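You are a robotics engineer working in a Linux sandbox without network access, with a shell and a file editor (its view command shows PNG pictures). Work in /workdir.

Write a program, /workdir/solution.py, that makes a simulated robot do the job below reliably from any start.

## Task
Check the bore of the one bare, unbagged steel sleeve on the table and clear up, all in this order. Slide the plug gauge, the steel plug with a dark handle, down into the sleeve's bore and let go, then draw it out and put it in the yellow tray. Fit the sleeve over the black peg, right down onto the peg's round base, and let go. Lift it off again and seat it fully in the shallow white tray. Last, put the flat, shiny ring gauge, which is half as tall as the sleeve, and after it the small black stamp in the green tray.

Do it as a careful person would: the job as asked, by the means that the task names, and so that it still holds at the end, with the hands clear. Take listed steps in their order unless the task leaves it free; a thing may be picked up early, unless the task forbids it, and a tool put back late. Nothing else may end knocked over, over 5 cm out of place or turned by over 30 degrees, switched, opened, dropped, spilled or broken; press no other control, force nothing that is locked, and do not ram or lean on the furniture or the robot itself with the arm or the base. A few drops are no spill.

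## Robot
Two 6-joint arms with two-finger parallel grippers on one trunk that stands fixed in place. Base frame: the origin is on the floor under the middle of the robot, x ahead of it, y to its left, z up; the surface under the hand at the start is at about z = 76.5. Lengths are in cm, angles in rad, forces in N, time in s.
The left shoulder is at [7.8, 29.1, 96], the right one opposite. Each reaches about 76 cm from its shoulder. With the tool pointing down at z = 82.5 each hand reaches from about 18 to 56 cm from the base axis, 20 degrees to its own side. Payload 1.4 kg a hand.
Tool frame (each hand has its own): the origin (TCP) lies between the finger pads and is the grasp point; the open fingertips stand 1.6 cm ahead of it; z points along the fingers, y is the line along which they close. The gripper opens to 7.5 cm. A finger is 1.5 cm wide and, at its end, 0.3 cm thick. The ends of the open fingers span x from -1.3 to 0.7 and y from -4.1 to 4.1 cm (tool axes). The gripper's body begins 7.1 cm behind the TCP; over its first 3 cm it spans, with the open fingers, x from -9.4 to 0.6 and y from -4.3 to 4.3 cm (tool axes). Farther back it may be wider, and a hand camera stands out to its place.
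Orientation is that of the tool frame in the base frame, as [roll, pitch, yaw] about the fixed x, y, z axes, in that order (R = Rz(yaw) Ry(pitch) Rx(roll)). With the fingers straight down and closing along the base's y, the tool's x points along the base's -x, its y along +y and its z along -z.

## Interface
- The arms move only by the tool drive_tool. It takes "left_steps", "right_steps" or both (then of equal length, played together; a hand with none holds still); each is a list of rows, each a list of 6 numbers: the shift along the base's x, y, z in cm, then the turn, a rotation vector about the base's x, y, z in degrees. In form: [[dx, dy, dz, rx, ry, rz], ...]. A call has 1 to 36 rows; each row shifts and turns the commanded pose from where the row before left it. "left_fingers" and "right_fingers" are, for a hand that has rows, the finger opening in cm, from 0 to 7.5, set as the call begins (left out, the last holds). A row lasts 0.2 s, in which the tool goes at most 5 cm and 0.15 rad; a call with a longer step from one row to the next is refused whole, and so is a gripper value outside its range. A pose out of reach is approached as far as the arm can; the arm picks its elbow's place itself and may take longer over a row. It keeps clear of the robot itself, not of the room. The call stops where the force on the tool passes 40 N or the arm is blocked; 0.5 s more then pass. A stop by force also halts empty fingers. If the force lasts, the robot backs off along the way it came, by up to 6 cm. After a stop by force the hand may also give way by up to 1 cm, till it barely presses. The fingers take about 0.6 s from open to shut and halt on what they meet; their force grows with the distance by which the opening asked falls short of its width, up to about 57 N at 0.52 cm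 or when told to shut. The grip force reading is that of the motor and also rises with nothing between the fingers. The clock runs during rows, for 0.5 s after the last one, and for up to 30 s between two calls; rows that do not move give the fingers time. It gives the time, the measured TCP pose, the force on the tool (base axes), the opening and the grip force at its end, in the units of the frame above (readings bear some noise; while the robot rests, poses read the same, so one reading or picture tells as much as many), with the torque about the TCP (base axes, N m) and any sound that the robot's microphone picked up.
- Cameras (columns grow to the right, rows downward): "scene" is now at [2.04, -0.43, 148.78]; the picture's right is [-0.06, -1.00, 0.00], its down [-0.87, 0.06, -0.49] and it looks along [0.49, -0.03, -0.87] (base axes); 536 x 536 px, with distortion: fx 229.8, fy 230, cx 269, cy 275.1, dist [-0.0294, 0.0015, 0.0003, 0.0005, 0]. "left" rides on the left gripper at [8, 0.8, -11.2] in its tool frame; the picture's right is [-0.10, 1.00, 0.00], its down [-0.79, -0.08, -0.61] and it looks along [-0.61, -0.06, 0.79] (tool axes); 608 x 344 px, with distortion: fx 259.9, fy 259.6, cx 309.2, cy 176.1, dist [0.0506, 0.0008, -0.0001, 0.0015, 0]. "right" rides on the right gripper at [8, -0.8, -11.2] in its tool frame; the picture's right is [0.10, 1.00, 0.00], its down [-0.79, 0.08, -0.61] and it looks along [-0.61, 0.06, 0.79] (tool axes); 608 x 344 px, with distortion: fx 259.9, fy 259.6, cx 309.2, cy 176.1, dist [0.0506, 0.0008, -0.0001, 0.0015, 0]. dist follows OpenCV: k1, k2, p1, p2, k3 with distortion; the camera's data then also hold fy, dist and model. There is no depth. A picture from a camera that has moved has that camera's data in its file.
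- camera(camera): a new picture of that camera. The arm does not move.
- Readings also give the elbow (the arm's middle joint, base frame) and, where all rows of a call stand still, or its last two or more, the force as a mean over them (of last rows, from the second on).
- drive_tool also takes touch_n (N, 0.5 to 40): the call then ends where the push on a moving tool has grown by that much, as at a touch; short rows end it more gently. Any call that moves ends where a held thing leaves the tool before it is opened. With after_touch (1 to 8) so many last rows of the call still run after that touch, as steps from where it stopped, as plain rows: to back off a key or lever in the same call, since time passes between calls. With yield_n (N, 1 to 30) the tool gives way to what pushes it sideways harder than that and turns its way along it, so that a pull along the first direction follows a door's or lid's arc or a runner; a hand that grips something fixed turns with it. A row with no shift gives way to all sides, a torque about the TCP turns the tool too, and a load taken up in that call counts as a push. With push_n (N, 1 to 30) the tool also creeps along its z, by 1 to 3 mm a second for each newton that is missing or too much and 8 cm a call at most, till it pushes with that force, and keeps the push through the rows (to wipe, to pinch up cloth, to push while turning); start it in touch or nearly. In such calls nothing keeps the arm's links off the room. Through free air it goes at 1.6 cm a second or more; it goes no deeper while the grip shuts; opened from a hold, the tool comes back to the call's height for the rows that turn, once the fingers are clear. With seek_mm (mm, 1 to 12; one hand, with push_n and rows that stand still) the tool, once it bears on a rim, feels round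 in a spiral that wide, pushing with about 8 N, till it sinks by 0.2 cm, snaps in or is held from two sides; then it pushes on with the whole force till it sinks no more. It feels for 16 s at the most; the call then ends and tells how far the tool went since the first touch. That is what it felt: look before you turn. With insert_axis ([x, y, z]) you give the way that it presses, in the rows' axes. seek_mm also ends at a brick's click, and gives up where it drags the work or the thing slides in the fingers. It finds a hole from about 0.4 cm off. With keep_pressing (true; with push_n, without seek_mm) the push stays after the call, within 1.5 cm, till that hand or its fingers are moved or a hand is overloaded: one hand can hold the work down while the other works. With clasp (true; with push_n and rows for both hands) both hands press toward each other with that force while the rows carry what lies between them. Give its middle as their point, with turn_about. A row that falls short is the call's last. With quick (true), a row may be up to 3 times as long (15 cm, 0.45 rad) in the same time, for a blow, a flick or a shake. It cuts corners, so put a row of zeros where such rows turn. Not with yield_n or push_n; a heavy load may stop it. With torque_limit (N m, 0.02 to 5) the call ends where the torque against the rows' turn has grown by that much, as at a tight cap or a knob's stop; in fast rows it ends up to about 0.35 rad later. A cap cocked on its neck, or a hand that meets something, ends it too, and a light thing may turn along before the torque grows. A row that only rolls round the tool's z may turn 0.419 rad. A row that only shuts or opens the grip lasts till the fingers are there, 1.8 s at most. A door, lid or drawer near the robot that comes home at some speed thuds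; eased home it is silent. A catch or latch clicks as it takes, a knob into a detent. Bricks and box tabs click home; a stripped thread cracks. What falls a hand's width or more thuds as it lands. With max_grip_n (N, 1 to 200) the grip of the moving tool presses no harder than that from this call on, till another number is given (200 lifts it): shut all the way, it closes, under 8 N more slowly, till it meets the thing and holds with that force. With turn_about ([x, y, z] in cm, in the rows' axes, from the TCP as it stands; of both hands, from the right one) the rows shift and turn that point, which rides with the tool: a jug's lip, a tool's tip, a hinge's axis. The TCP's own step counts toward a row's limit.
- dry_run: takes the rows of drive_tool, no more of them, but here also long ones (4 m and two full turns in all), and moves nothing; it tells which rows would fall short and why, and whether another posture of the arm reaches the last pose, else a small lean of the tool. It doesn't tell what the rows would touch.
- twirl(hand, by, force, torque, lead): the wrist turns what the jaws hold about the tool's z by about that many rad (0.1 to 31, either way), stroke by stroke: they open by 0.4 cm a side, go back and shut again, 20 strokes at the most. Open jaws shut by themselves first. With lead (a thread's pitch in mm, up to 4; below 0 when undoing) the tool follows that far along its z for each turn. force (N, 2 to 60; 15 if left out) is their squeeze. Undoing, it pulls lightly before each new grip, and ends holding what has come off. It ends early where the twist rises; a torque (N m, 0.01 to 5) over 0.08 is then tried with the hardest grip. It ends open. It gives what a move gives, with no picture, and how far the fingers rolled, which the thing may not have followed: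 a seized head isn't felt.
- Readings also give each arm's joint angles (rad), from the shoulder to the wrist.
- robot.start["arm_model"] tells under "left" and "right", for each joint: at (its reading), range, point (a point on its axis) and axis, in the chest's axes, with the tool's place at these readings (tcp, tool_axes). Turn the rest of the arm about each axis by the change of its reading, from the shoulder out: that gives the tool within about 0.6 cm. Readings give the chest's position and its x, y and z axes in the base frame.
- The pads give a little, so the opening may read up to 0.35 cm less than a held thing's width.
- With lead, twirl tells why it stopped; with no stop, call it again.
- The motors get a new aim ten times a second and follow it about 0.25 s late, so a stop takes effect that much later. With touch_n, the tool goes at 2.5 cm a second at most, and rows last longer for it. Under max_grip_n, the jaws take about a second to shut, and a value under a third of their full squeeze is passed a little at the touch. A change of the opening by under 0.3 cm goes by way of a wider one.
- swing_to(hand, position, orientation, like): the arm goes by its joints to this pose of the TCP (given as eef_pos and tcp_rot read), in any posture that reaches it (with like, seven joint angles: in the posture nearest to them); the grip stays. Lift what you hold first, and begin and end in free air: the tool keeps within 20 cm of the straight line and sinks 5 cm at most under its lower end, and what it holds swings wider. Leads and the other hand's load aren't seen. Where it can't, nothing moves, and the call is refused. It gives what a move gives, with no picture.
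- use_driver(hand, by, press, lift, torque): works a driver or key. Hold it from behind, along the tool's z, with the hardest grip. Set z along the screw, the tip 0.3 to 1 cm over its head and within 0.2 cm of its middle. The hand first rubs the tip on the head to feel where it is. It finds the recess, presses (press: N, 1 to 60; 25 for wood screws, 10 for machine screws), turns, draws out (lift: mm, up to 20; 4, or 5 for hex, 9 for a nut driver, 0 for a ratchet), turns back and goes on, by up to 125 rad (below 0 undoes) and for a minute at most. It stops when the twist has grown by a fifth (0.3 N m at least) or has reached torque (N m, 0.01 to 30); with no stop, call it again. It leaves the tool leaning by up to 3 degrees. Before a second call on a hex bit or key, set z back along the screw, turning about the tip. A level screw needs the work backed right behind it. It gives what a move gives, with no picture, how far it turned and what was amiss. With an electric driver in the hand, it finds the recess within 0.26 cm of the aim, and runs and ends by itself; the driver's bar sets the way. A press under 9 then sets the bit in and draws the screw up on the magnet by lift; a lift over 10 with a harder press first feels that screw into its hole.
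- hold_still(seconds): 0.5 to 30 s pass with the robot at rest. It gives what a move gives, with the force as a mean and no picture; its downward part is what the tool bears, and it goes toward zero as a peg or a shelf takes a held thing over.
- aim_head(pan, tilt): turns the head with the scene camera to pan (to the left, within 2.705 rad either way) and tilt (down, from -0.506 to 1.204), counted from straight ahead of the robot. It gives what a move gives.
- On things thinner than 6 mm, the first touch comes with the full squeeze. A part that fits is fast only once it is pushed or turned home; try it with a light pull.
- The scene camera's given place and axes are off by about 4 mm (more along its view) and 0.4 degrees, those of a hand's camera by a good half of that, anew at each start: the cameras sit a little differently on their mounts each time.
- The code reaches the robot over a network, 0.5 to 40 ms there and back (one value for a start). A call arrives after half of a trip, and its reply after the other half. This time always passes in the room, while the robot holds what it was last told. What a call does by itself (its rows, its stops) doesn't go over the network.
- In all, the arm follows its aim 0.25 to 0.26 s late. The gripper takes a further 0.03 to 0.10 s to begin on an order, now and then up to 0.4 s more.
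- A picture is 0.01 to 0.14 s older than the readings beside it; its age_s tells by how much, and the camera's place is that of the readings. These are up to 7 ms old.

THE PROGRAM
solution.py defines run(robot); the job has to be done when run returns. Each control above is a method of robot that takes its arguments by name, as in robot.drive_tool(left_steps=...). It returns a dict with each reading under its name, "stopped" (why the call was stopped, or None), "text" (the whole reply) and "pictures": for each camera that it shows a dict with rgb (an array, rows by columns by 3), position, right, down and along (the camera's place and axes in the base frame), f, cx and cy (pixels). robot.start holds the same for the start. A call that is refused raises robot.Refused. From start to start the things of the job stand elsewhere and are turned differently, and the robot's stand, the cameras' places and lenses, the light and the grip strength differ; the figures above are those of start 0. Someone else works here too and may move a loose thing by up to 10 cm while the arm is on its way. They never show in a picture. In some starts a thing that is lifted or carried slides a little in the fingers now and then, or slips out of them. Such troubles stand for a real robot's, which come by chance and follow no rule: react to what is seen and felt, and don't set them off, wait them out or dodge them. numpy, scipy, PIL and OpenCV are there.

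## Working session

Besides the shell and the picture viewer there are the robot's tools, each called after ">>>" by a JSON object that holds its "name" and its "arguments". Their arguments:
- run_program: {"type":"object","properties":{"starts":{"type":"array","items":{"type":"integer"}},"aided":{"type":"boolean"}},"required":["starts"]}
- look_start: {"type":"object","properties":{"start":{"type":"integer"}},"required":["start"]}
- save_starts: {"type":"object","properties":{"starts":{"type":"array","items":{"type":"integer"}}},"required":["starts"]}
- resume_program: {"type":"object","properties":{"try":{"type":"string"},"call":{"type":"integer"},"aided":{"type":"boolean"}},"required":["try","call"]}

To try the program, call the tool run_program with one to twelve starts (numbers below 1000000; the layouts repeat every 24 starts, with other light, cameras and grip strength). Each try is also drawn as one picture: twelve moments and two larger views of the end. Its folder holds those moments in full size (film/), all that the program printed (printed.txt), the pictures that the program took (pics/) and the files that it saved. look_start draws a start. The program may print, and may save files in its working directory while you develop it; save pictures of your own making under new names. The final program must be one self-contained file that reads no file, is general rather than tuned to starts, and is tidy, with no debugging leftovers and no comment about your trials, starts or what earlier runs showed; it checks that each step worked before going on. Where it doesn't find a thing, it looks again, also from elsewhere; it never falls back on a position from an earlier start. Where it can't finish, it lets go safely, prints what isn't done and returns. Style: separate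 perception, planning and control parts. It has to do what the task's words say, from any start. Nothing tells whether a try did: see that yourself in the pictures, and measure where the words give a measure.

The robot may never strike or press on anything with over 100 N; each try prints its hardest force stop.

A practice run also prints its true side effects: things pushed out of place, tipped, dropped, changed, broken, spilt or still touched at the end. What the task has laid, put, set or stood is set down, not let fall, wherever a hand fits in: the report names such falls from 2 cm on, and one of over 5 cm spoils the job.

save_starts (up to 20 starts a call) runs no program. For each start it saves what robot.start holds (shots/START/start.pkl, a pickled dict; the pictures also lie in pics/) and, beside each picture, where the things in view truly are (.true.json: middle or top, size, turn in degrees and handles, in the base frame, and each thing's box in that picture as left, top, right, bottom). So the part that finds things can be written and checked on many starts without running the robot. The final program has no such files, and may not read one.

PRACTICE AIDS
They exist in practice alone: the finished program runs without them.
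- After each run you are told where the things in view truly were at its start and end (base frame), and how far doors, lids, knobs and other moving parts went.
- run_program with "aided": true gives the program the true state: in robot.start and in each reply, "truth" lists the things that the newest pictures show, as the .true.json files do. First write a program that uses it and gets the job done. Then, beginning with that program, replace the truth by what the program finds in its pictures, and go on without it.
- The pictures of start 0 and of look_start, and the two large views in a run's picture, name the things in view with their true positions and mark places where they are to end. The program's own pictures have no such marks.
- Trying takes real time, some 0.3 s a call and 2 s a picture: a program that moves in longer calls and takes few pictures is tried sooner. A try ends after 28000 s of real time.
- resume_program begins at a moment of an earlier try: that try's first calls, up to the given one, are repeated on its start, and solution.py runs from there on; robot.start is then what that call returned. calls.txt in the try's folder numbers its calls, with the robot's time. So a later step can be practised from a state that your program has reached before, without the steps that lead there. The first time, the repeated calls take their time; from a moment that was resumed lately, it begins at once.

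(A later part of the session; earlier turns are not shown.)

```bash
cd /workdir; wc -l src/*.py; cat src/a_base.py
```

```text
  308 src/a_base.py
  244 src/b_view.py
  429 src/c_world.py
  202 src/d_plan.py
  198 src/e_control.py
  341 src/f_job.py
   69 src/z_dev.py
 1791 total
"""Check a steel sleeve's bore with plug gauge and peg, then clear the bench.

Lengths are in cm and angles in rad. A pose is a 4 x 4 matrix in the base frame.
The file has five parts: geometry, perception, planning, control and the job itself.
"""
from contextlib import suppress
from dataclasses import dataclass

import cv2
import numpy as np
from scipy.spatial import ConvexHull
from scipy.spatial.transform import Rotation

TABLE = 76.5
UP = np.array([0.0, 0.0, 1.0])
DEG = np.pi / 180
OPEN = 7.5
HANDS = ("left", "right")


class Trouble(Exception):
    """A step did not work out; it may be tried again."""


class Unfound(Trouble):
    """A thing does not show from anywhere."""


class Lost(Trouble):
    """A step cannot go on before the hand has set down what it holds."""


# ======================================================================================
# Geometry
# ======================================================================================

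def unit(v):
    return v / np.maximum(np.linalg.norm(v, axis=-1, keepdims=True), 1e-12)


def turn(rotvec):
    rotvec = np.asarray(rotvec, float)
    return Rotation.from_rotvec(rotvec.reshape(-1, 3)).as_matrix().reshape(rotvec.shape + (3,))


def spin(axis, angles):
    return turn(np.multiply.outer(angles, axis))


def rotvec_of(matrix):
    return Rotation.from_matrix(matrix.reshape(-1, 3, 3)).as_rotvec().reshape(matrix.shape[:-1])


def angle_about(u, v, axis):
    return np.arctan2(np.cross(u, v) @ axis, (u * v).sum(-1) - (u @ axis) * (v @ axis))


def wrap(angle):
    return (angle + np.pi) % (2 * np.pi) - np.pi


def pose(place=(0, 0, 0), axes=np.eye(3)):
    """One pose, or a stack of them."""
    place, axes = np.asarray(place, float), np.asarray(axes, float)
    out = np.zeros(np.broadcast_shapes(place.shape[:-1], axes.shape[:-2]) + (4, 4))
    out[..., :3, :3], out[..., :3, 3], out[..., 3, 3] = axes, place, 1
    return out


def inverse(T):
    back = np.swapaxes(T[..., :3, :3], -1, -2)
    return pose(-(back @ T[..., :3, 3:])[..., 0], back)


def apply(T, points):
    return points @ np.swapaxes(T[..., :3, :3], -1, -2) + T[..., None, :3, 3]


def nudged(T, twist):
    """T shifted by twist[:3] and turned about its own origin by twist[3:]."""
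    twist = np.asarray(twist, float)
    return pose(T[..., :3, 3] + twist[..., :3], turn(twist[..., 3:]) @ T[..., :3, :3])


def twist_between(start, end):
    swing = rotvec_of(end[..., :3, :3] @ np.swapaxes(start[..., :3, :3], -1, -2))
    return np.concatenate([end[..., :3, 3] - start[..., :3, 3], swing], -1)


def raised(T, height):
    return pose(T[..., :3, 3] + np.multiply.outer(height, UP), T[..., :3, :3])


def standing(x, y, yaw=0.0, z=TABLE):
    return pose([x, y, z], spin(UP, yaw))


def lean_of(T):
    return np.arccos(np.clip(T[..., 2, 2], -1, 1))


def uprighted(T):
    """T turned the shortest way till its z points up."""
    return pose(T[:3, 3], turn(unit(np.cross(T[:3, 2], UP)) * lean_of(T)) @ T[:3, :3])


def apart(a, b):
    """Level distance between two poses."""
    return np.linalg.norm(a[..., :2, 3] - b[..., :2, 3], axis=-1)


def box(xs, ys, zs):
    return np.array([[x, y, z] for x in xs for y in ys for z in zs], float)


def arc(radius, z, start=-np.pi, end=np.pi, count=12):
    a = start + (end - start) * (np.arange(count) + 0.5) / count
    return np.c_[radius * np.cos(a), radius * np.sin(a), np.full(count, z)]


def section(half_x, half_y, corner, z):
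    """Outline of a level rectangle with round corners, a circle if all three sizes agree."""
    count = 13 if corner > 1.4 else 5
    rim = []
    for k, (sx, sy) in enumerate([(1, 1), (-1, 1), (-1, -1), (1, -1)]):
        a = (k + np.linspace(0, 1, count)) * np.pi / 2
        rim.append(np.c_[sx * (half_x - corner) + corner * np.cos(a),
                         sy * (half_y - corner) + corner * np.sin(a), np.full(count, z)])
    return np.concatenate(rim)


def disc(radius, z):
    return radius, radius, radius, z


class Solid:
    """A convex solid with sample points along its edges; it may be hollow and open above a height."""

    def __init__(self, corners, paint=None, spacing=0.5, hollow=np.inf):
        corners = np.unique(np.round(corners, 6), axis=0)
        hull = ConvexHull(corners)
        self.corners, self.paint, self.hollow = corners, paint, hollow
        self.faces = np.unique(np.round(hull.equations, 5), axis=0)
        rows = []
        for face, (triangle, others) in enumerate(zip(hull.simplices, hull.neighbors)):
            for k, other in enumerate(others):
                one, two = hull.equations[face, :3], hull.equations[other, :3]
                if other < face or one @ two > 0.99999:
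                    continue
                a, b = corners[np.delete(triangle, k)]
                count = max(1, round(np.linalg.norm(b - a) / spacing))
                rows += [[a + (b - a) * (i + 0.5) / count, unit(b - a), one, two] for i in range(count)]
        self.points, self.tangents, self.side_a, self.side_b = np.array(rows).transpose(1, 0, 2)
        self.sharp = (self.side_a * self.side_b).sum(1) < np.cos(50 * DEG)

    def span(self, eye, points, grow):
        """Where the rays from eye (0) through points (1) enter and leave the grown solid."""
        height = self.faces[:, :3] @ eye + self.faces[:, 3] - grow
        slope = (points - eye) @ self.faces[:, :3].T
        at = -height / np.where(np.abs(slope) < 1e-9, 1e-9, slope)
        return np.where(slope < 0, at, 0).max(1), np.where(slope >= 0, at, np.inf).min(1)

    def gap(self, points):
        return (points @ self.faces[:, :3].T + self.faces[:, 3]).max(-1)

    def covers(self, eye, points, margin):
        """Which points an eye sees in line with the solid, and which of them lie behind its surface."""
        enter, leave = self.span(eye, points, np.where(self.faces[:, 2] > 0.9, -0.1, margin))
        in_line, within = enter < leave, (enter < leave) & (leave > 1) & (points[:, 2] > self.hollow)
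        within[within] = self.gap(eye + enter[within, None] * (points[within] - eye) - 0.3 * UP) < -0.25
        return in_line, in_line & (enter < 1) & ~within


class Shape:
    """A thing made of stacked convex parts; the origin is the middle of its foot.

    parts: (paint, sections) each, a section being (half x, half y, corner radius, z).
    rings: (radius, z) of the edges that show through the mouth of its bore, the mouth first.
    shading: points that look light, then sets of points that look darker; if it is round, as seen from +x.
    shade: the most that the darker points have of the light ones' brightness.
    floor: height of the inner floor if it is a tray.
    crisp: how well its edges show, next to those of the other things.
    """

    def __init__(self, parts, rings=(), shading=None, shade=0.85, floor=None, crisp=1.0):
        self.parts = [np.array(sections, float) for _, sections in parts]
        hollow = (floor or (rings[-1][1] if rings else np.inf)) - 0.2
        self.solids = [Solid(np.concatenate([section(*s) for s in sections]), paint, 0.8 if floor else 0.5, hollow)
                       for paint, sections in parts]
        self.rings, self.shading, self.shade, self.floor, self.crisp = rings, shading, shade, floor, crisp
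        sections = np.concatenate(self.parts)
        self.half, self.height = sections[:, :2].max(0), sections[:, 3].max()
        self.round = self.half[0] == self.half[1]
        self.hull = np.concatenate([section(*s)[::2] for s in sections])

    def gap(self, points):
        """About how far points in its own axes are from it; of a tray, from its wall."""
        x, y, z = np.moveaxis(points, -1, 0)
        gaps = []
        for sections in self.parts:
            half_x, half_y, corner = (np.interp(z, sections[:, 3], sections[:, k]) for k in range(3))
            dx, dy = np.abs(x) - half_x + corner, np.abs(y) - half_y + corner
            side = np.hypot(np.maximum(dx, 0), np.maximum(dy, 0)) + np.minimum(np.maximum(dx, dy), 0) - corner
            side = np.abs(side + 0.1) - 0.1 if self.floor else side
            gaps.append(np.maximum(side, np.maximum(z - sections[-1, 3], sections[0, 3] - z)))
        return np.min(gaps, axis=0)


SHAPES = {
    "peg": Shape([("dark", [disc(4.97, 0), disc(4.97, 1.1), disc(4.87, 1.2)]),
                  ("grey", [disc(2.25, 1.23), disc(2.26, 4.97), disc(1.8, 5.8)])]),
    "yellow tray": Shape([("yellow", [(8.6, 5.1, 0.3, 0), (9.5, 6.0, 1.2, 3.45)])], floor=0.4),
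    "green tray": Shape([("green", [(8.6, 5.1, 0.3, 0), (9.5, 6.0, 1.2, 3.45)])], floor=0.4),
    "white tray": Shape([("grey", [(8.25, 4.25, 0.3, 0), (9.0, 5.0, 1.1, 1.87)])], floor=0.35),
    "stamp": Shape([("grey", [(2.88, 1.38, 0.2, 0.35), (2.88, 1.38, 0.2, 1.78)]),
                    ("dark", [(2.42, 1.0, 0.38, 2.1), (2.58, 1.17, 0.55, 2.5), (2.58, 1.17, 0.55, 6.25),
                              (2.42, 1.0, 0.38, 6.63), (2.14, 0.73, 0.11, 6.8)])],
                   shading=(section(4.6, 3.1, 1.4, 0), *(box([x], (-0.5, 0.5), (3, 4.5, 6)) for x in (-1.9, 1.9))),
                   shade=0.56, crisp=0.78),
    "ring": Shape([("grey", [disc(3.1, 0), disc(3.1, 1.83)])], rings=[(1.46, 1.83)],
                  shading=(arc(2.3, 1.83, count=20), arc(1.46, 1.0, 2.3, 4.0))),
    "sleeve": Shape([("grey", [disc(3.38, 0), disc(3.38, 3.3), disc(3.28, 3.42)])],
                    rings=[(3.28, 3.42), (2.32, 2.15)],
                    shading=(arc(3.1, 3.3), arc(2.3, 1.3, 1.85, 4.45), arc(0.8, 2.2))),
    "plug": Shape([("grey", [disc(2.22, 0), disc(2.29, 0.3), disc(2.29, 2.6)]),
                   ("dark", [disc(1.05, 2.9), disc(1.05, 10.85)])],
                  shading=(arc(1.75, 2.6, -2.0, 2.0), box([0], [0], np.linspace(5, 10, 8))), shade=0.42),
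}

# One finger in tool axes, with y counted outward from its pad.
FINGER_WAIST = np.array([[0.5, 0, -1.0], [0.5, 0.75, -1.0], [-3.1, 0.1, -1.0], [-3.1, 0.75, -1.0]])
FINGER_TIP = np.r_[FINGER_WAIST, box((-0.7, 0.5), (0, 0.28), [1.6])]
FINGER_ROOT = np.r_[FINGER_WAIST, box((-7.3, 0.5), [2.5], [-5.3]), box((-9.1, 0.5), (0, 2.6), [-7.1])]
FINGERS = {side: [Solid(part * [1, side, 1], "dark", 0.3) for part in (FINGER_TIP, FINGER_ROOT)] for side in (-1, 1)}
PALM = Solid(box((-9.4, 0.6), (-5.2, 5.2), (-12.0, -6.3)), spacing=1.0)
LENS = Solid(box((6.3, 10.0), (-2.3, 2.3), (-13.2, -9.7)), spacing=1.0)
PLATE = Solid(box((-7.0, 16.5), (-40.5, 40.5), (86.5, 89.5)), spacing=99)


def hand_solids(tool, opening):
    """The gripper and its camera as (solid, pose) pairs."""
    fingers = [(solid, tool @ pose([0, side * opening / 2, 0])) for side in FINGERS for solid in FINGERS[side]]
    return fingers + [(PALM, tool), (LENS, tool)]


class Chain:
    """Kinematics of one arm: yaw, three parallel pitch joints, wrist yaw and roll."""

    def __init__(self, model, chest):
        ranges = np.array(model["range"])
        moving = ranges[:, 1] > ranges[:, 0]
        self.ranges, self.rest = ranges[moving], np.array(model["at"])[moving]
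        self.points = apply(chest, np.array(model["point"])[moving])
        self.axes = unit(np.array(model["axis"])[moving] @ chest[:3, :3].T)
        self.tool = chest @ pose(model["tcp"], Rotation.from_matrix(np.array(model["tool_axes"]).T).as_matrix())
        self.wrist = self.points[4] + self.axes[4] * ((self.points[5] - self.points[4]) @ self.axes[4])
        self.foot = self.points[0]

    def links(self, joints):
        """How each link has moved from the model's posture."""
        moves = [np.eye(4)]
        for k, (point, axis) in enumerate(zip(self.points, self.axes)):
            R = spin(axis, joints[..., k] - self.rest[k])
            moves.append(moves[-1] @ pose(point - R @ point, R))
        return moves[1:]

    def tool_at(self, joints):
        return self.links(joints)[-1] @ self.tool

    def solve(self, tools):
        """Joint angles for tool poses, and the length that the arm has to spare there."""
        P, A = self.points, self.axes
        moved = tools.reshape(-1, 4, 4) @ inverse(self.tool)
        wrist = apply(moved, self.wrist[None])[:, 0]
        swing = angle_about(self.wrist - P[0], wrist - P[0], A[0])
        back = spin(A[0], -swing)
        rest, wrist = back @ moved[:, :3, :3], P[0] + (back @ (wrist - P[0])[..., None])[..., 0]
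        roll_axis = rest @ A[5]
        sense = np.sign(np.cross(A[4], A[5]) @ A[1])
        yaw = sense * (np.arcsin(np.clip(roll_axis @ A[1], -1, 1)) - np.arcsin(A[5] @ A[1]))
        pitch = angle_about(spin(A[4], yaw) @ A[5], roll_axis, A[1])
        roll = rotvec_of(np.swapaxes(spin(A[1], pitch) @ spin(A[4], yaw), 1, 2) @ rest) @ A[5]
        span = wrist + spin(A[1], pitch) @ (P[3] - self.wrist) - P[1]
        upper, fore = P[2] - P[1], P[3] - P[2]
        a, b, c = np.linalg.norm(upper), np.linalg.norm(fore), np.linalg.norm(span, axis=1)
        bend = angle_about(upper, fore, A[2])
        elbow = np.sign(bend) * np.arccos(np.clip((c * c - a * a - b * b) / (2 * a * b), -1, 1)) - bend
        shoulder = angle_about(upper + spin(A[2], elbow) @ fore, span, A[1])
        joints = self.rest + np.c_[swing, shoulder, elbow, pitch - shoulder - elbow, yaw, roll]
        middle, stack = self.ranges.mean(1), tools.shape[:-2]
        return (middle + wrap(joints - middle)).reshape(stack + (6,)), (a + b - c).reshape(stack)

    def room(self, joints):
        """The least angle to a joint's limit."""
        return np.minimum(joints - self.ranges[:, 0], self.ranges[:, 1] - joints).min(-1)

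    def within(self, joints):
        return np.clip(joints, self.ranges[:, 0] + 0.03, self.ranges[:, 1] - 0.03)

    def solids(self, joints):
        """Rough boxes round the links, for what they hide from a camera."""
        links = self.links(joints)
        ends = [apply(links[k], self.points[k][None])[0] for k in (0, 2, 3, 4)]
        ends.append(apply(links[5] @ self.tool, np.array([[-4.3, 0, -8.0]]))[0])
        across = links[0][:3, :3] @ self.axes[1]
        cube = box(*[(-1, 1)] * 3) @ np.array([across, np.cross(UP, across), UP])
        ends = [end + size * cube for end, size in zip(ends, (2.2, 3.0, 3.2, 3.2, 3.2))]
        return [(Solid(np.r_[a, b], spacing=99), np.eye(4)) for a, b in zip(ends, ends[1:])]
```

```bash
cd /workdir; cat src/d_plan.py
```

```text
# ======================================================================================
# Planning
# ======================================================================================

GRIP_HEIGHT = {"plug": 6.4, "sleeve": 2.3, "ring": 1.95, "stamp": 4.6}
WEIGHT = {"plug": 4.2, "sleeve": 4.2, "ring": 3.1, "stamp": 0.5}
PITCHES = np.arange(-15, 56, 5) * DEG
HEADINGS = np.arange(-180, 180, 7.5) * DEG
BERTH = 2.7
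CRUISE = 4.5


@dataclass
class Goal:
    """Where a thing is to stand: at one of some spots in a host's axes, or with no host on the table.

    For a close fit, entry is the height over the seat at which the parts begin to meet.
    """
    host: str
    spots: np.ndarray
    seat: float = 0.0
    entry: float = None

    @property
    def depth(self):
        return SHAPES[self.host].height - self.seat if self.host else 1.0


def fit_for(name, entry):
    host, seat = FITS[name]
    return Goal(host, np.zeros((1, 2)), seat, entry)


def spots_in(tray, along):
    return Goal(tray, np.outer(along, [1, 0]), SHAPES[tray].floor)


def spots_between(places):
    """Spots on the lines between places on the table, which therefore lie on it too."""
    shares = np.array([0, 0.3, 0.5])[:, None, None, None]
    spots = ((1 - shares) * places[:, None] + shares * places[None]).reshape(-1, 2)
    return Goal(None, spots[np.unique(np.round(spots / 5), axis=0, return_index=True)[1]])


def is_at(world, name, goal):
    """Whether a thing stands upright on or in its goal."""
    place = inverse(world.place(goal.host)) @ world.place(name)
    room = 0.3 if goal.entry else SHAPES[goal.host].half - SHAPES[name].half[1]
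    return (not world.things[name].missing and (np.abs(place[:2, 3]) < room).all()
            and abs(place[2, 3] - goal.seat) < 0.4 and lean_of(place) < 5 * DEG)


@dataclass
class Pick:
    """A grasp: the tool's pose in the thing's axes, and the width between the fingers."""
    hand: str
    grip: np.ndarray
    width: float

    @property
    def opening(self):
        return min(self.width + 3.0, OPEN)


def hand_axes(heading, pitch):
    """Fingers down, leaning by pitch toward the heading, and closing across it."""
    return spin(UP, heading) @ spin(np.array([0, -1.0, 0]), pitch) @ np.diag([-1.0, 1, -1])


def hand_points(opening):
    """Points on the hand in tool axes, and the extra berth that each one needs."""
    points, berths = [], []
    for solid, place in hand_solids(np.eye(4), opening):
        bulky = solid in (PALM, LENS)
        own = np.r_[solid.corners, solid.points[::1 if bulky else 4]]
        points.append(apply(place, own))
        berths.append(np.full(len(own), 0.5 * bulky))
    return np.concatenate(points), np.concatenate(berths)


def gaps(world, points, ignore):
    """How far points are from the robot's base plate and from the things not ignored."""
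    out = PLATE.gap(points)
    for name, thing in world.things.items():
        if name not in ignore and thing.host not in HANDS:
            out = np.minimum(out, SHAPES[name].gap(apply(inverse(world.place(name)), points)))
    return out


def penalty(value, least, enough):
    """Nothing where there is enough, 1 at the least, and endless below that."""
    return np.where(value < least, np.inf, np.clip((enough - value) / (enough - least), 0, 1) ** 2)


def posture_costs(world, hand, name, stations, opening):
    """How awkward each series of tool poses is; stations has the shape (series, poses, 4, 4)."""
    joints, spare = world.joints_for(hand, stations)
    costs = (penalty(world.chains[hand].room(joints).min(1), 0.04, 0.2) + 1.5 * penalty(spare.min(1), 0.4, 4.0)
             + 0.6 * (joints[:, 0, 4] - np.pi / 2) ** 2 + 0.1 * joints[:, 0, 5] ** 2)
    able = np.isfinite(costs)
    points, berths = hand_points(opening)
    points = apply(stations[able], points)
    free = np.minimum(gaps(world, points, [name]), points[..., 2] - TABLE + 2 * (berths == 0)) - berths
    costs[able] += 2 * penalty(free.min((1, 2), initial=np.inf), 0.15, 2.0)
    return costs


def approach_of(grasp):
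    """From where the hand looks at a thing that it is about to grasp, and where it lines up."""
    return raised(grasp @ pose([0, 0, -7.0]), 2.0), raised(grasp, 3.3)


def arrival_of(goal, tool):
    """Where the hand hovers over the host of what it carries."""
    return raised(tool, goal.depth + BERTH)


def grips_of(name, pitch):
    """The ways to grip an upright thing with the fingers leaning by pitch."""
    shape = SHAPES[name]
    turns = HEADINGS if shape.round else np.arange(4) * np.pi / 2
    axes = hand_axes(turns, pitch)
    part = shape.parts[-1].max(0)
    widths = 2 * np.where(np.abs(np.cos(turns)) > 0.5, part[1], part[0])
    return pose(GRIP_HEIGHT[name] * UP + 0.3 * axes[:, :, 0], axes), widths


def pinched(held):
    """A thing's pose in tool axes once the pads have centred it and laid it flat between them."""
    axis = held[:3, 2]
    flat = turn(np.cross(axis, unit(axis * [1, 0, 1]))) @ held[:3, :3]
    return pose(held[:3, 3] * [1, 0, 1], flat)


def seat_costs(world, hand, name, grip, goal, seats, opening):
    """How awkward it is to set a gripped thing down at each of some poses in its host's axes."""
    places, shape = world.place(goal.host) @ seats, SHAPES[name]
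    tools = places @ grip
    stations = np.stack([tools, arrival_of(goal, tools), *approach_of(tools)], 1)
    costs = posture_costs(world, hand, name, stations, opening)
    if not goal.entry:
        hull = apply(places, shape.hull)
        costs += penalty(gaps(world, hull, [name]).min(1), 0.3, 1.6)
        costs += penalty(gaps(world, hull, [name, goal.host]).min(1), 0.3, 1.3 * shape.height)
    return costs


def best_seat(world, hand, name, grip, goal, opening):
    """The cheapest pose of a gripped thing in its host's axes, with its cost."""
    seats = np.concatenate([pose([*spot, goal.seat], spin(UP, HEADINGS)) for spot in goal.spots])
    costs = seat_costs(world, hand, name, grip, goal, seats, opening)
    if goal.host is None:
        costs += 0.03 * apart(seats, world.place(name))
    return seats[costs.argmin()], costs.min()


def plan_pick(world, name, goal, hands=HANDS):
    """The hand and grasp that serve best both where a thing stands and where it is to go."""
    place, choices = world.place(name), []
    for hand in hands:
        for pitch in PITCHES:
            grips, widths = grips_of(name, pitch)
            for width in np.unique(widths):
                pick = Pick(hand, None, width)
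                grasps = place @ grips[widths == width]
                look, above = approach_of(grasps)
                stations = np.stack([grasps, above, look, raised(grasps, 6.0)], 1)
                costs = posture_costs(world, hand, name, stations, pick.opening)
                if np.isfinite(costs.min()):
                    pick.grip = grips[widths == width][costs.argmin()]
                    cost = costs.min() + best_seat(world, hand, name, pick.grip, goal, pick.opening)[1]
                    choices.append((cost + 2 * (pitch - 10 * DEG) ** 2 + 0.05 * width, pick))
    cost, pick = min(choices, key=lambda choice: choice[0], default=(np.inf, None))
    if not np.isfinite(cost):
        raise Trouble(f"no hand can take the {name} to the {goal.host}")
    return pick


def plan_route(world, hand, goal):
    """Joint readings for a way to a tool pose: up, across as low as is safe, and down."""
    chain, load = world.chains[hand], world.load(hand)
    points, berths = hand_points(world.opening[hand])
    ends = np.stack([world.tool(hand), goal])
    if load:
        hull = apply(inverse(ends[0]) @ world.place(load), SHAPES[load].hull)
        points, berths = np.r_[points, hull], np.r_[berths, np.zeros(len(hull))]
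    for margin in (BERTH - 0.3, 1.2):
        for level in np.arange(ends[:, 2, 3].min(), 108, 0.7):
            tops = chain.within(world.joints_for(hand, raised(ends, np.maximum(level - ends[:, 2, 3], 0)))[0])
            swept = apply(world.tool(hand, joints=np.linspace(*tops, 40)), points)
            if (gaps(world, swept, []) - berths).min() > margin and swept[..., 2].min() > TABLE + CRUISE:
                return tops
    raise Trouble("there is no free way for the hand")


def standby(world, hand, swing, squint):
    """A high pose over the bench, swung outward from straight ahead, with the hand turned on by squint."""
    side = 1 if hand == "left" else -1
    place = world.chains[hand].foot[:2] + (27 if squint else 24) * spin(UP, side * swing)[:2, 0]
    return pose([*place, 103], hand_axes(side * (swing + squint), 0 if squint else 17 * DEG))
```

```bash
cd /workdir; cat src/f_job.py
```

```text
# ======================================================================================
# The job
# ======================================================================================

ALONG = np.arange(-4.5, 4.6, 1.5)
STEPS = [
    ("slide the plug gauge into the sleeve", "plug", fit_for("plug", entry=2.2)),
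    ("put the plug gauge in the yellow tray", "plug", spots_in("yellow tray", ALONG)),
    ("fit the sleeve over the peg", "sleeve", fit_for("sleeve", entry=4.6)),
    ("seat the sleeve in the white tray", "sleeve", spots_in("white tray", ALONG[1:-1])),
    ("put the ring gauge in the green tray", "ring", spots_in("green tray", [-4, -3.2, 3.2, 4])),
    ("put the stamp in the green tray", "stamp", spots_in("green tray", ALONG)),
]
LOOKOUTS = np.array([(65, 0), (110, -90), (55, -90), (0, -90), (-25, 0), (25, 0), (40, 90), (110, 0)]) * DEG
ATTEMPTS = 8


class Job:
    def __init__(self, robot):
        self.robot, self.world = robot, World(robot.start)
        self.arms = {hand: Arm(robot, self.world, hand) for hand in HANDS}
        self.aside, self.done = None, 0

    # Looking.

    def look(self, source):
        return self.world.observe(source, self.robot.camera(camera=source)["pictures"][source])

    def lacking(self, names):
        return [name for name in names if name not in self.world.things or self.world.things[name].missing]

    def park(self, hand, lookout=LOOKOUTS[0]):
        arm, goal = self.arms[hand], standby(self.world, hand, *lookout)
        if not arm.load and arm.miss(goal) > 3:
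            arm.travel(goal)

    def seek(self, source, names):
        """Take a picture and search it for those of some things whose places are not known."""
        view, _ = self.look(source)
        for name in self.lacking(names):
            self.world.search(view, name)

    def survey(self, names):
        """Find things with the scene camera, failing that with the arms elsewhere, and with their cameras."""
        for count, lookout in enumerate(LOOKOUTS):
            for hand in HANDS:
                self.park(hand, lookout)
            for source in ("scene", *HANDS) if count else ["scene"]:
                self.seek(source, names)
                if not self.lacking(names):
                    return

    def find(self, names):
        """Know where things are. If one is nowhere, doubt what was taken for known, and look farther."""
        world = self.world
        self.seek("scene", SHAPES)
        if self.lacking(names):
            self.survey(names)
        if self.lacking(names):
            world.doubted, world.back = [], np.inf
            for name, thing in world.things.items():
                thing.missing |= name not in FIXTURES and thing.host is None
            self.survey(dict.fromkeys([*names, *world.things]))
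        if self.lacking(names):
            raise Unfound(f"cannot find the {' and the '.join(self.lacking(names))}")

    def sight(self, arm, name):
        """Make sure with the hand's camera where a thing is; look round for it if it is not there."""
        world, before = self.world, self.world.place(name)
        view, seen = self.look(arm.hand)
        if name not in seen:
            world.doubt(view, name)
            afar, seen = self.look("scene")
            if name not in seen and not (world.search(view, name, near=before) or world.search(afar, name, near=before)):
                raise Lost(f"the {name} is not where it was")
        if apart(before, world.place(name)) > 2.0:
            raise Trouble(f"the {name} has been moved")

    def glance(self, arm, name):
        """Refine the estimate from close by; a thing must not have gone meanwhile."""
        self.look(arm.hand)
        if name and self.world.things[name].missing:
            raise Trouble(f"the {name} has been moved")

    # Picking up.

    def approach(self, name, goal):
        """Bring the best hand to where it has a good view of a thing."""
        pick = plan_pick(self.world, name, goal)
        arm = self.arms[pick.hand]
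        for hand in HANDS:
            if hand != pick.hand:
                self.park(hand)
        arm.travel(approach_of(self.world.place(name) @ pick.grip)[0])
        self.sight(arm, name)
        return arm

    def grasp(self, arm, name, goal):
        world = self.world
        pick = plan_pick(world, name, goal, [arm.hand])
        tolerance = 0.12 if pick.opening - pick.width < 2 else 0.2
        if abs(arm.opening - pick.opening) > 0.3:
            arm.fingers(pick.opening)
        if arm.miss(approach_of(world.place(name) @ pick.grip)[0]) > 2.5:
            arm.travel(approach_of(world.place(name) @ pick.grip)[0])
            self.sight(arm, name)
        for _ in range(3):
            arm.reach(approach_of(world.place(name) @ pick.grip)[1], 1.5, tolerance)
            self.glance(arm, name)
            if arm.miss(approach_of(world.place(name) @ pick.grip)[1]) < 2 * tolerance:
                break
        arm.reach(world.place(name) @ pick.grip, 0.7, tolerance)
        self.glance(arm, name)
        arm.reach(world.place(name) @ pick.grip, 0.7, 1.5 * tolerance)
        held = pinched(inverse(arm.tool) @ world.place(name))
        arm.fingers(0.0)
        if abs(arm.opening - pick.width) > 0.45:
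            raise Trouble(f"the fingers did not close on the {name}")
        world.put(name, arm.tool @ held, 0.08, arm.hand)

    def lift(self, arm, host):
        """Lift what the hand has grasped clear of its host, and see that the host stays."""
        start, name = arm.tool, arm.load
        arm.bear(WEIGHT[name])
        if host and not SHAPES[host].floor:
            arm.draw(SHAPES[host].height - 1.0)
        else:
            arm.glide(raised(start, 1.2), 0.4)
        arm.glide(raised(start, 5.7), 0.7)
        note("lift", twist_between(start, arm.tool), arm.lag.mean[-1:])
        self.look(arm.hand)

    # Setting down.

    def tool_for(self, arm, goal, seat, height=0.0):
        """The tool pose that holds the load so high over a seat."""
        return raised(self.world.place(goal.host) @ seat @ inverse(arm.held()), height)

    def height(self, arm, goal):
        return (inverse(self.world.place(goal.host)) @ self.world.place(arm.load))[2, 3] - goal.seat

    def carry(self, arm, goal):
        """Bring the load over its goal; returns the seat that was chosen there."""
        world, name = self.world, arm.load
        for _ in range(3):
            seat, cost = best_seat(world, arm.hand, name, inverse(arm.held()), goal, arm.release_width)
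            if not np.isfinite(cost):
                raise Lost(f"the {name} cannot be set down as it is held")
            arm.travel(arrival_of(goal, self.tool_for(arm, goal, seat)))
            if goal.host:
                self.sight(arm, goal.host)
            else:
                self.look(arm.hand)
            if seat_costs(world, arm.hand, name, inverse(arm.held()), goal, seat[None], arm.release_width)[0] < cost + 1:
                break
        return seat

    def align(self, arm, goal, seat, height, tolerance):
        for _ in range(3):
            arm.reach(self.tool_for(arm, goal, seat, height), 0.6, tolerance)
            self.glance(arm, goal.host)
            if arm.miss(self.tool_for(arm, goal, seat, height)) < 1.6 * tolerance:
                break

    def lower(self, arm, goal, seat):
        """Lower the load onto a floor."""
        self.align(arm, goal, seat, goal.depth + 0.8, 0.25)
        self.align(arm, goal, seat, 1.0, 0.25)
        for _ in range(3):
            arm.glide(self.tool_for(arm, goal, seat, -0.25), 0.3, touching=True)
            note("down", self.height(arm, goal), twist_between(arm.tool, self.tool_for(arm, goal, seat)))
            if self.height(arm, goal) < 0.35:
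                break
            self.look(arm.hand)

    def enter(self, arm, goal, seat):
        """Start the load into a close fit: on the rim it is rocked, then lifted and lined up anew."""
        if goal.depth > goal.entry + 0.5:
            self.align(arm, goal, seat, goal.depth + 0.7, 0.15)
        for attempt in range(6):
            aside = -0.2 * (attempt > 0) * spin(UP, 2.4 * (attempt - 1)) @ unit(-arm.tool[:3, 0] * [1, 1, 0])
            aimed = nudged(seat, np.r_[aside @ self.world.place(goal.host)[:3, :3], 0, 0, 0])
            arm.bear(WEIGHT[arm.load])
            self.align(arm, goal, aimed, goal.entry + 0.55, 0.12)
            arm.glide(self.tool_for(arm, goal, aimed, goal.entry - 0.9), 0.25, touching=True)
            note("enter", self.height(arm, goal), twist_between(arm.tool, self.tool_for(arm, goal, seat)))
            if self.height(arm, goal) > goal.entry - 0.4:
                arm.bear(0.0)
                arm.wiggle(self.tool_for(arm, goal, aimed, self.height(arm, goal)), 2.5 * DEG, -0.2)
                note("rock", self.height(arm, goal), twist_between(arm.tool, self.tool_for(arm, goal, seat)))
            if self.height(arm, goal) < goal.entry - 0.4:
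                return
        raise Trouble(f"the {arm.load} does not go into the fit")

    def fit(self, arm, goal, seat):
        """Slide the load home, rocking it where it sticks. Its host is loose and follows it."""
        self.enter(arm, goal, seat)
        for sway in (0.0, 1.0, 1.0, 1.5, 1.5, 2.2, 3.0):
            height = self.height(arm, goal)
            if sway:
                arm.bear(-2.0 * sway)
                arm.wiggle(self.tool_for(arm, goal, seat, height), sway * DEG, -min(height, 0.6))
            else:
                self.world.centre(goal.host, arm.load)
                arm.glide(self.tool_for(arm, goal, seat, -0.2), 0.3, touching=True)
            note("wiggle", self.height(arm, goal), twist_between(arm.tool, self.tool_for(arm, goal, seat)))
            self.world.centre(goal.host, arm.load)
            if self.height(arm, goal) < 0.3:
                break
            self.look(arm.hand)

    def let_go(self, arm, resting, host):
        """Open the hand on a thing that rests on its host, and back away."""
        arm.press(0.0)
        self.world.put(arm.load, resting, 0.2, host)
        arm.withdraw()

    def set_down(self, arm, goal):
        world, name = self.world, arm.load
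        seat = self.carry(arm, goal)
        (self.fit if goal.entry else self.lower)(arm, goal, seat)
        arm.press(3.0)
        self.look(arm.hand)
        note("seated", self.height(arm, goal))
        if self.height(arm, goal) > 0.4:
            raise Trouble(f"the {name} does not go right down")
        resting = world.place(goal.host) @ seat if goal.entry else uprighted(world.place(name))
        self.let_go(arm, raised(resting, TABLE + goal.seat - resting[2, 3]), goal.host)
        if goal.entry:
            world.put(name, resting, 0.03, goal.host)
            world.estimate.loosen(goal.host, world.play(goal.host, 0.25))
        self.sight(arm, name)

    # Steps and troubles.

    def holder(self):
        return next((arm for arm in self.arms.values() if arm.load), None)

    def transfer(self, name, goal):
        if not self.holder():
            self.find([goal.host, name])
            arm, host = self.approach(name, goal), self.world.things[name].host
            self.grasp(arm, name, goal)
            self.lift(arm, host)
        self.set_down(self.holder(), goal)
        if not is_at(self.world, name, goal):
            raise Trouble(f"the {name} has not stayed in its place")

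    def recover(self, name, regrasp):
        """Get the hands into free air, and learn what has become of a thing."""
        for arm in self.arms.values():
            if arm.load:
                if self.world.place(arm.load)[2, 3] < TABLE + 6:
                    arm.draw(TABLE + 6.5 - self.world.place(arm.load)[2, 3])
                self.look(arm.hand)
                if regrasp:
                    self.set_down(arm, self.aside)
            elif arm.tool[2, 3] < TABLE + 20:
                arm.withdraw()
                view, _ = self.look(arm.hand)
                if name in self.world.things and self.lacking([name]):
                    self.world.search(view, name, near=self.world.place(name))

    def attempt(self, words, name, goal):
        """Do one step, trying again after troubles; returns whether it is done."""
        trouble = None
        for count in range(ATTEMPTS):
            try:
                if trouble:
                    self.recover(name, regrasp=isinstance(trouble, Lost) or count % 3 == 0)
                self.transfer(name, goal)
                return True
            except Trouble as error:
                trouble = error
                print(f"Trying to {words}: {trouble}.")
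                if isinstance(trouble, Unfound):
                    break
        return False

    def holds(self, name, goal, seen):
        """Whether a thing is still where it was put, as seen from afar or else from close by."""
        if name not in seen:
            with suppress(Trouble):
                self.approach(name, goal)
        return is_at(self.world, name, goal)

    def first_undone(self):
        """The number of the first step whose result has not held."""
        for hand in HANDS:
            self.park(hand)
        _, seen = self.look("scene")
        return next((k for k, (_, name, goal) in enumerate(STEPS)
                     if not goal.entry and not self.holds(name, goal, seen)), len(STEPS))

    def work(self):
        """Do the steps in order, and do them again from the first one whose result has not held."""
        self.survey(FIXTURES)
        if not self.world.things:
            raise Unfound("cannot find the trays and the peg")
        self.world.bound(self.look("scene")[0])
        self.survey(SHAPES)
        self.aside = spots_between(np.array([self.world.place(name)[:2, 3] for name in self.world.things]))
        for _ in range(3):
            while self.done < len(STEPS):
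                if not self.attempt(*STEPS[self.done]):
                    return
                self.done += 1
            self.done = self.first_undone()
            if self.done == len(STEPS):
                return

    def put_away(self, arm):
        """Set down what a hand still holds: on a free spot, or else straight below."""
        try:
            self.recover(arm.load, regrasp=True)
        except (Trouble, self.robot.Refused):
            if arm.load:
                with suppress(Trouble):
                    arm.glide(arm.nearest(raised(arm.tool, TABLE - self.world.place(arm.load)[2, 3])), 0.3, touching=True)
                self.let_go(arm, self.world.place(arm.load), None)

    def run(self):
        try:
            self.work()
        except (Trouble, self.robot.Refused) as trouble:
            print(f"Cannot go on: {trouble}.")
        for hand, arm in self.arms.items():
            with suppress(Trouble, self.robot.Refused):
                if arm.load:
                    self.put_away(arm)
                if arm.tool[2, 3] < TABLE + 11:
                    arm.withdraw()
                self.park(hand)
        for words, _, _ in STEPS[self.done:]:
            print(f"Not done: {words}.")


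def run(robot):
    Job(robot).run()
```

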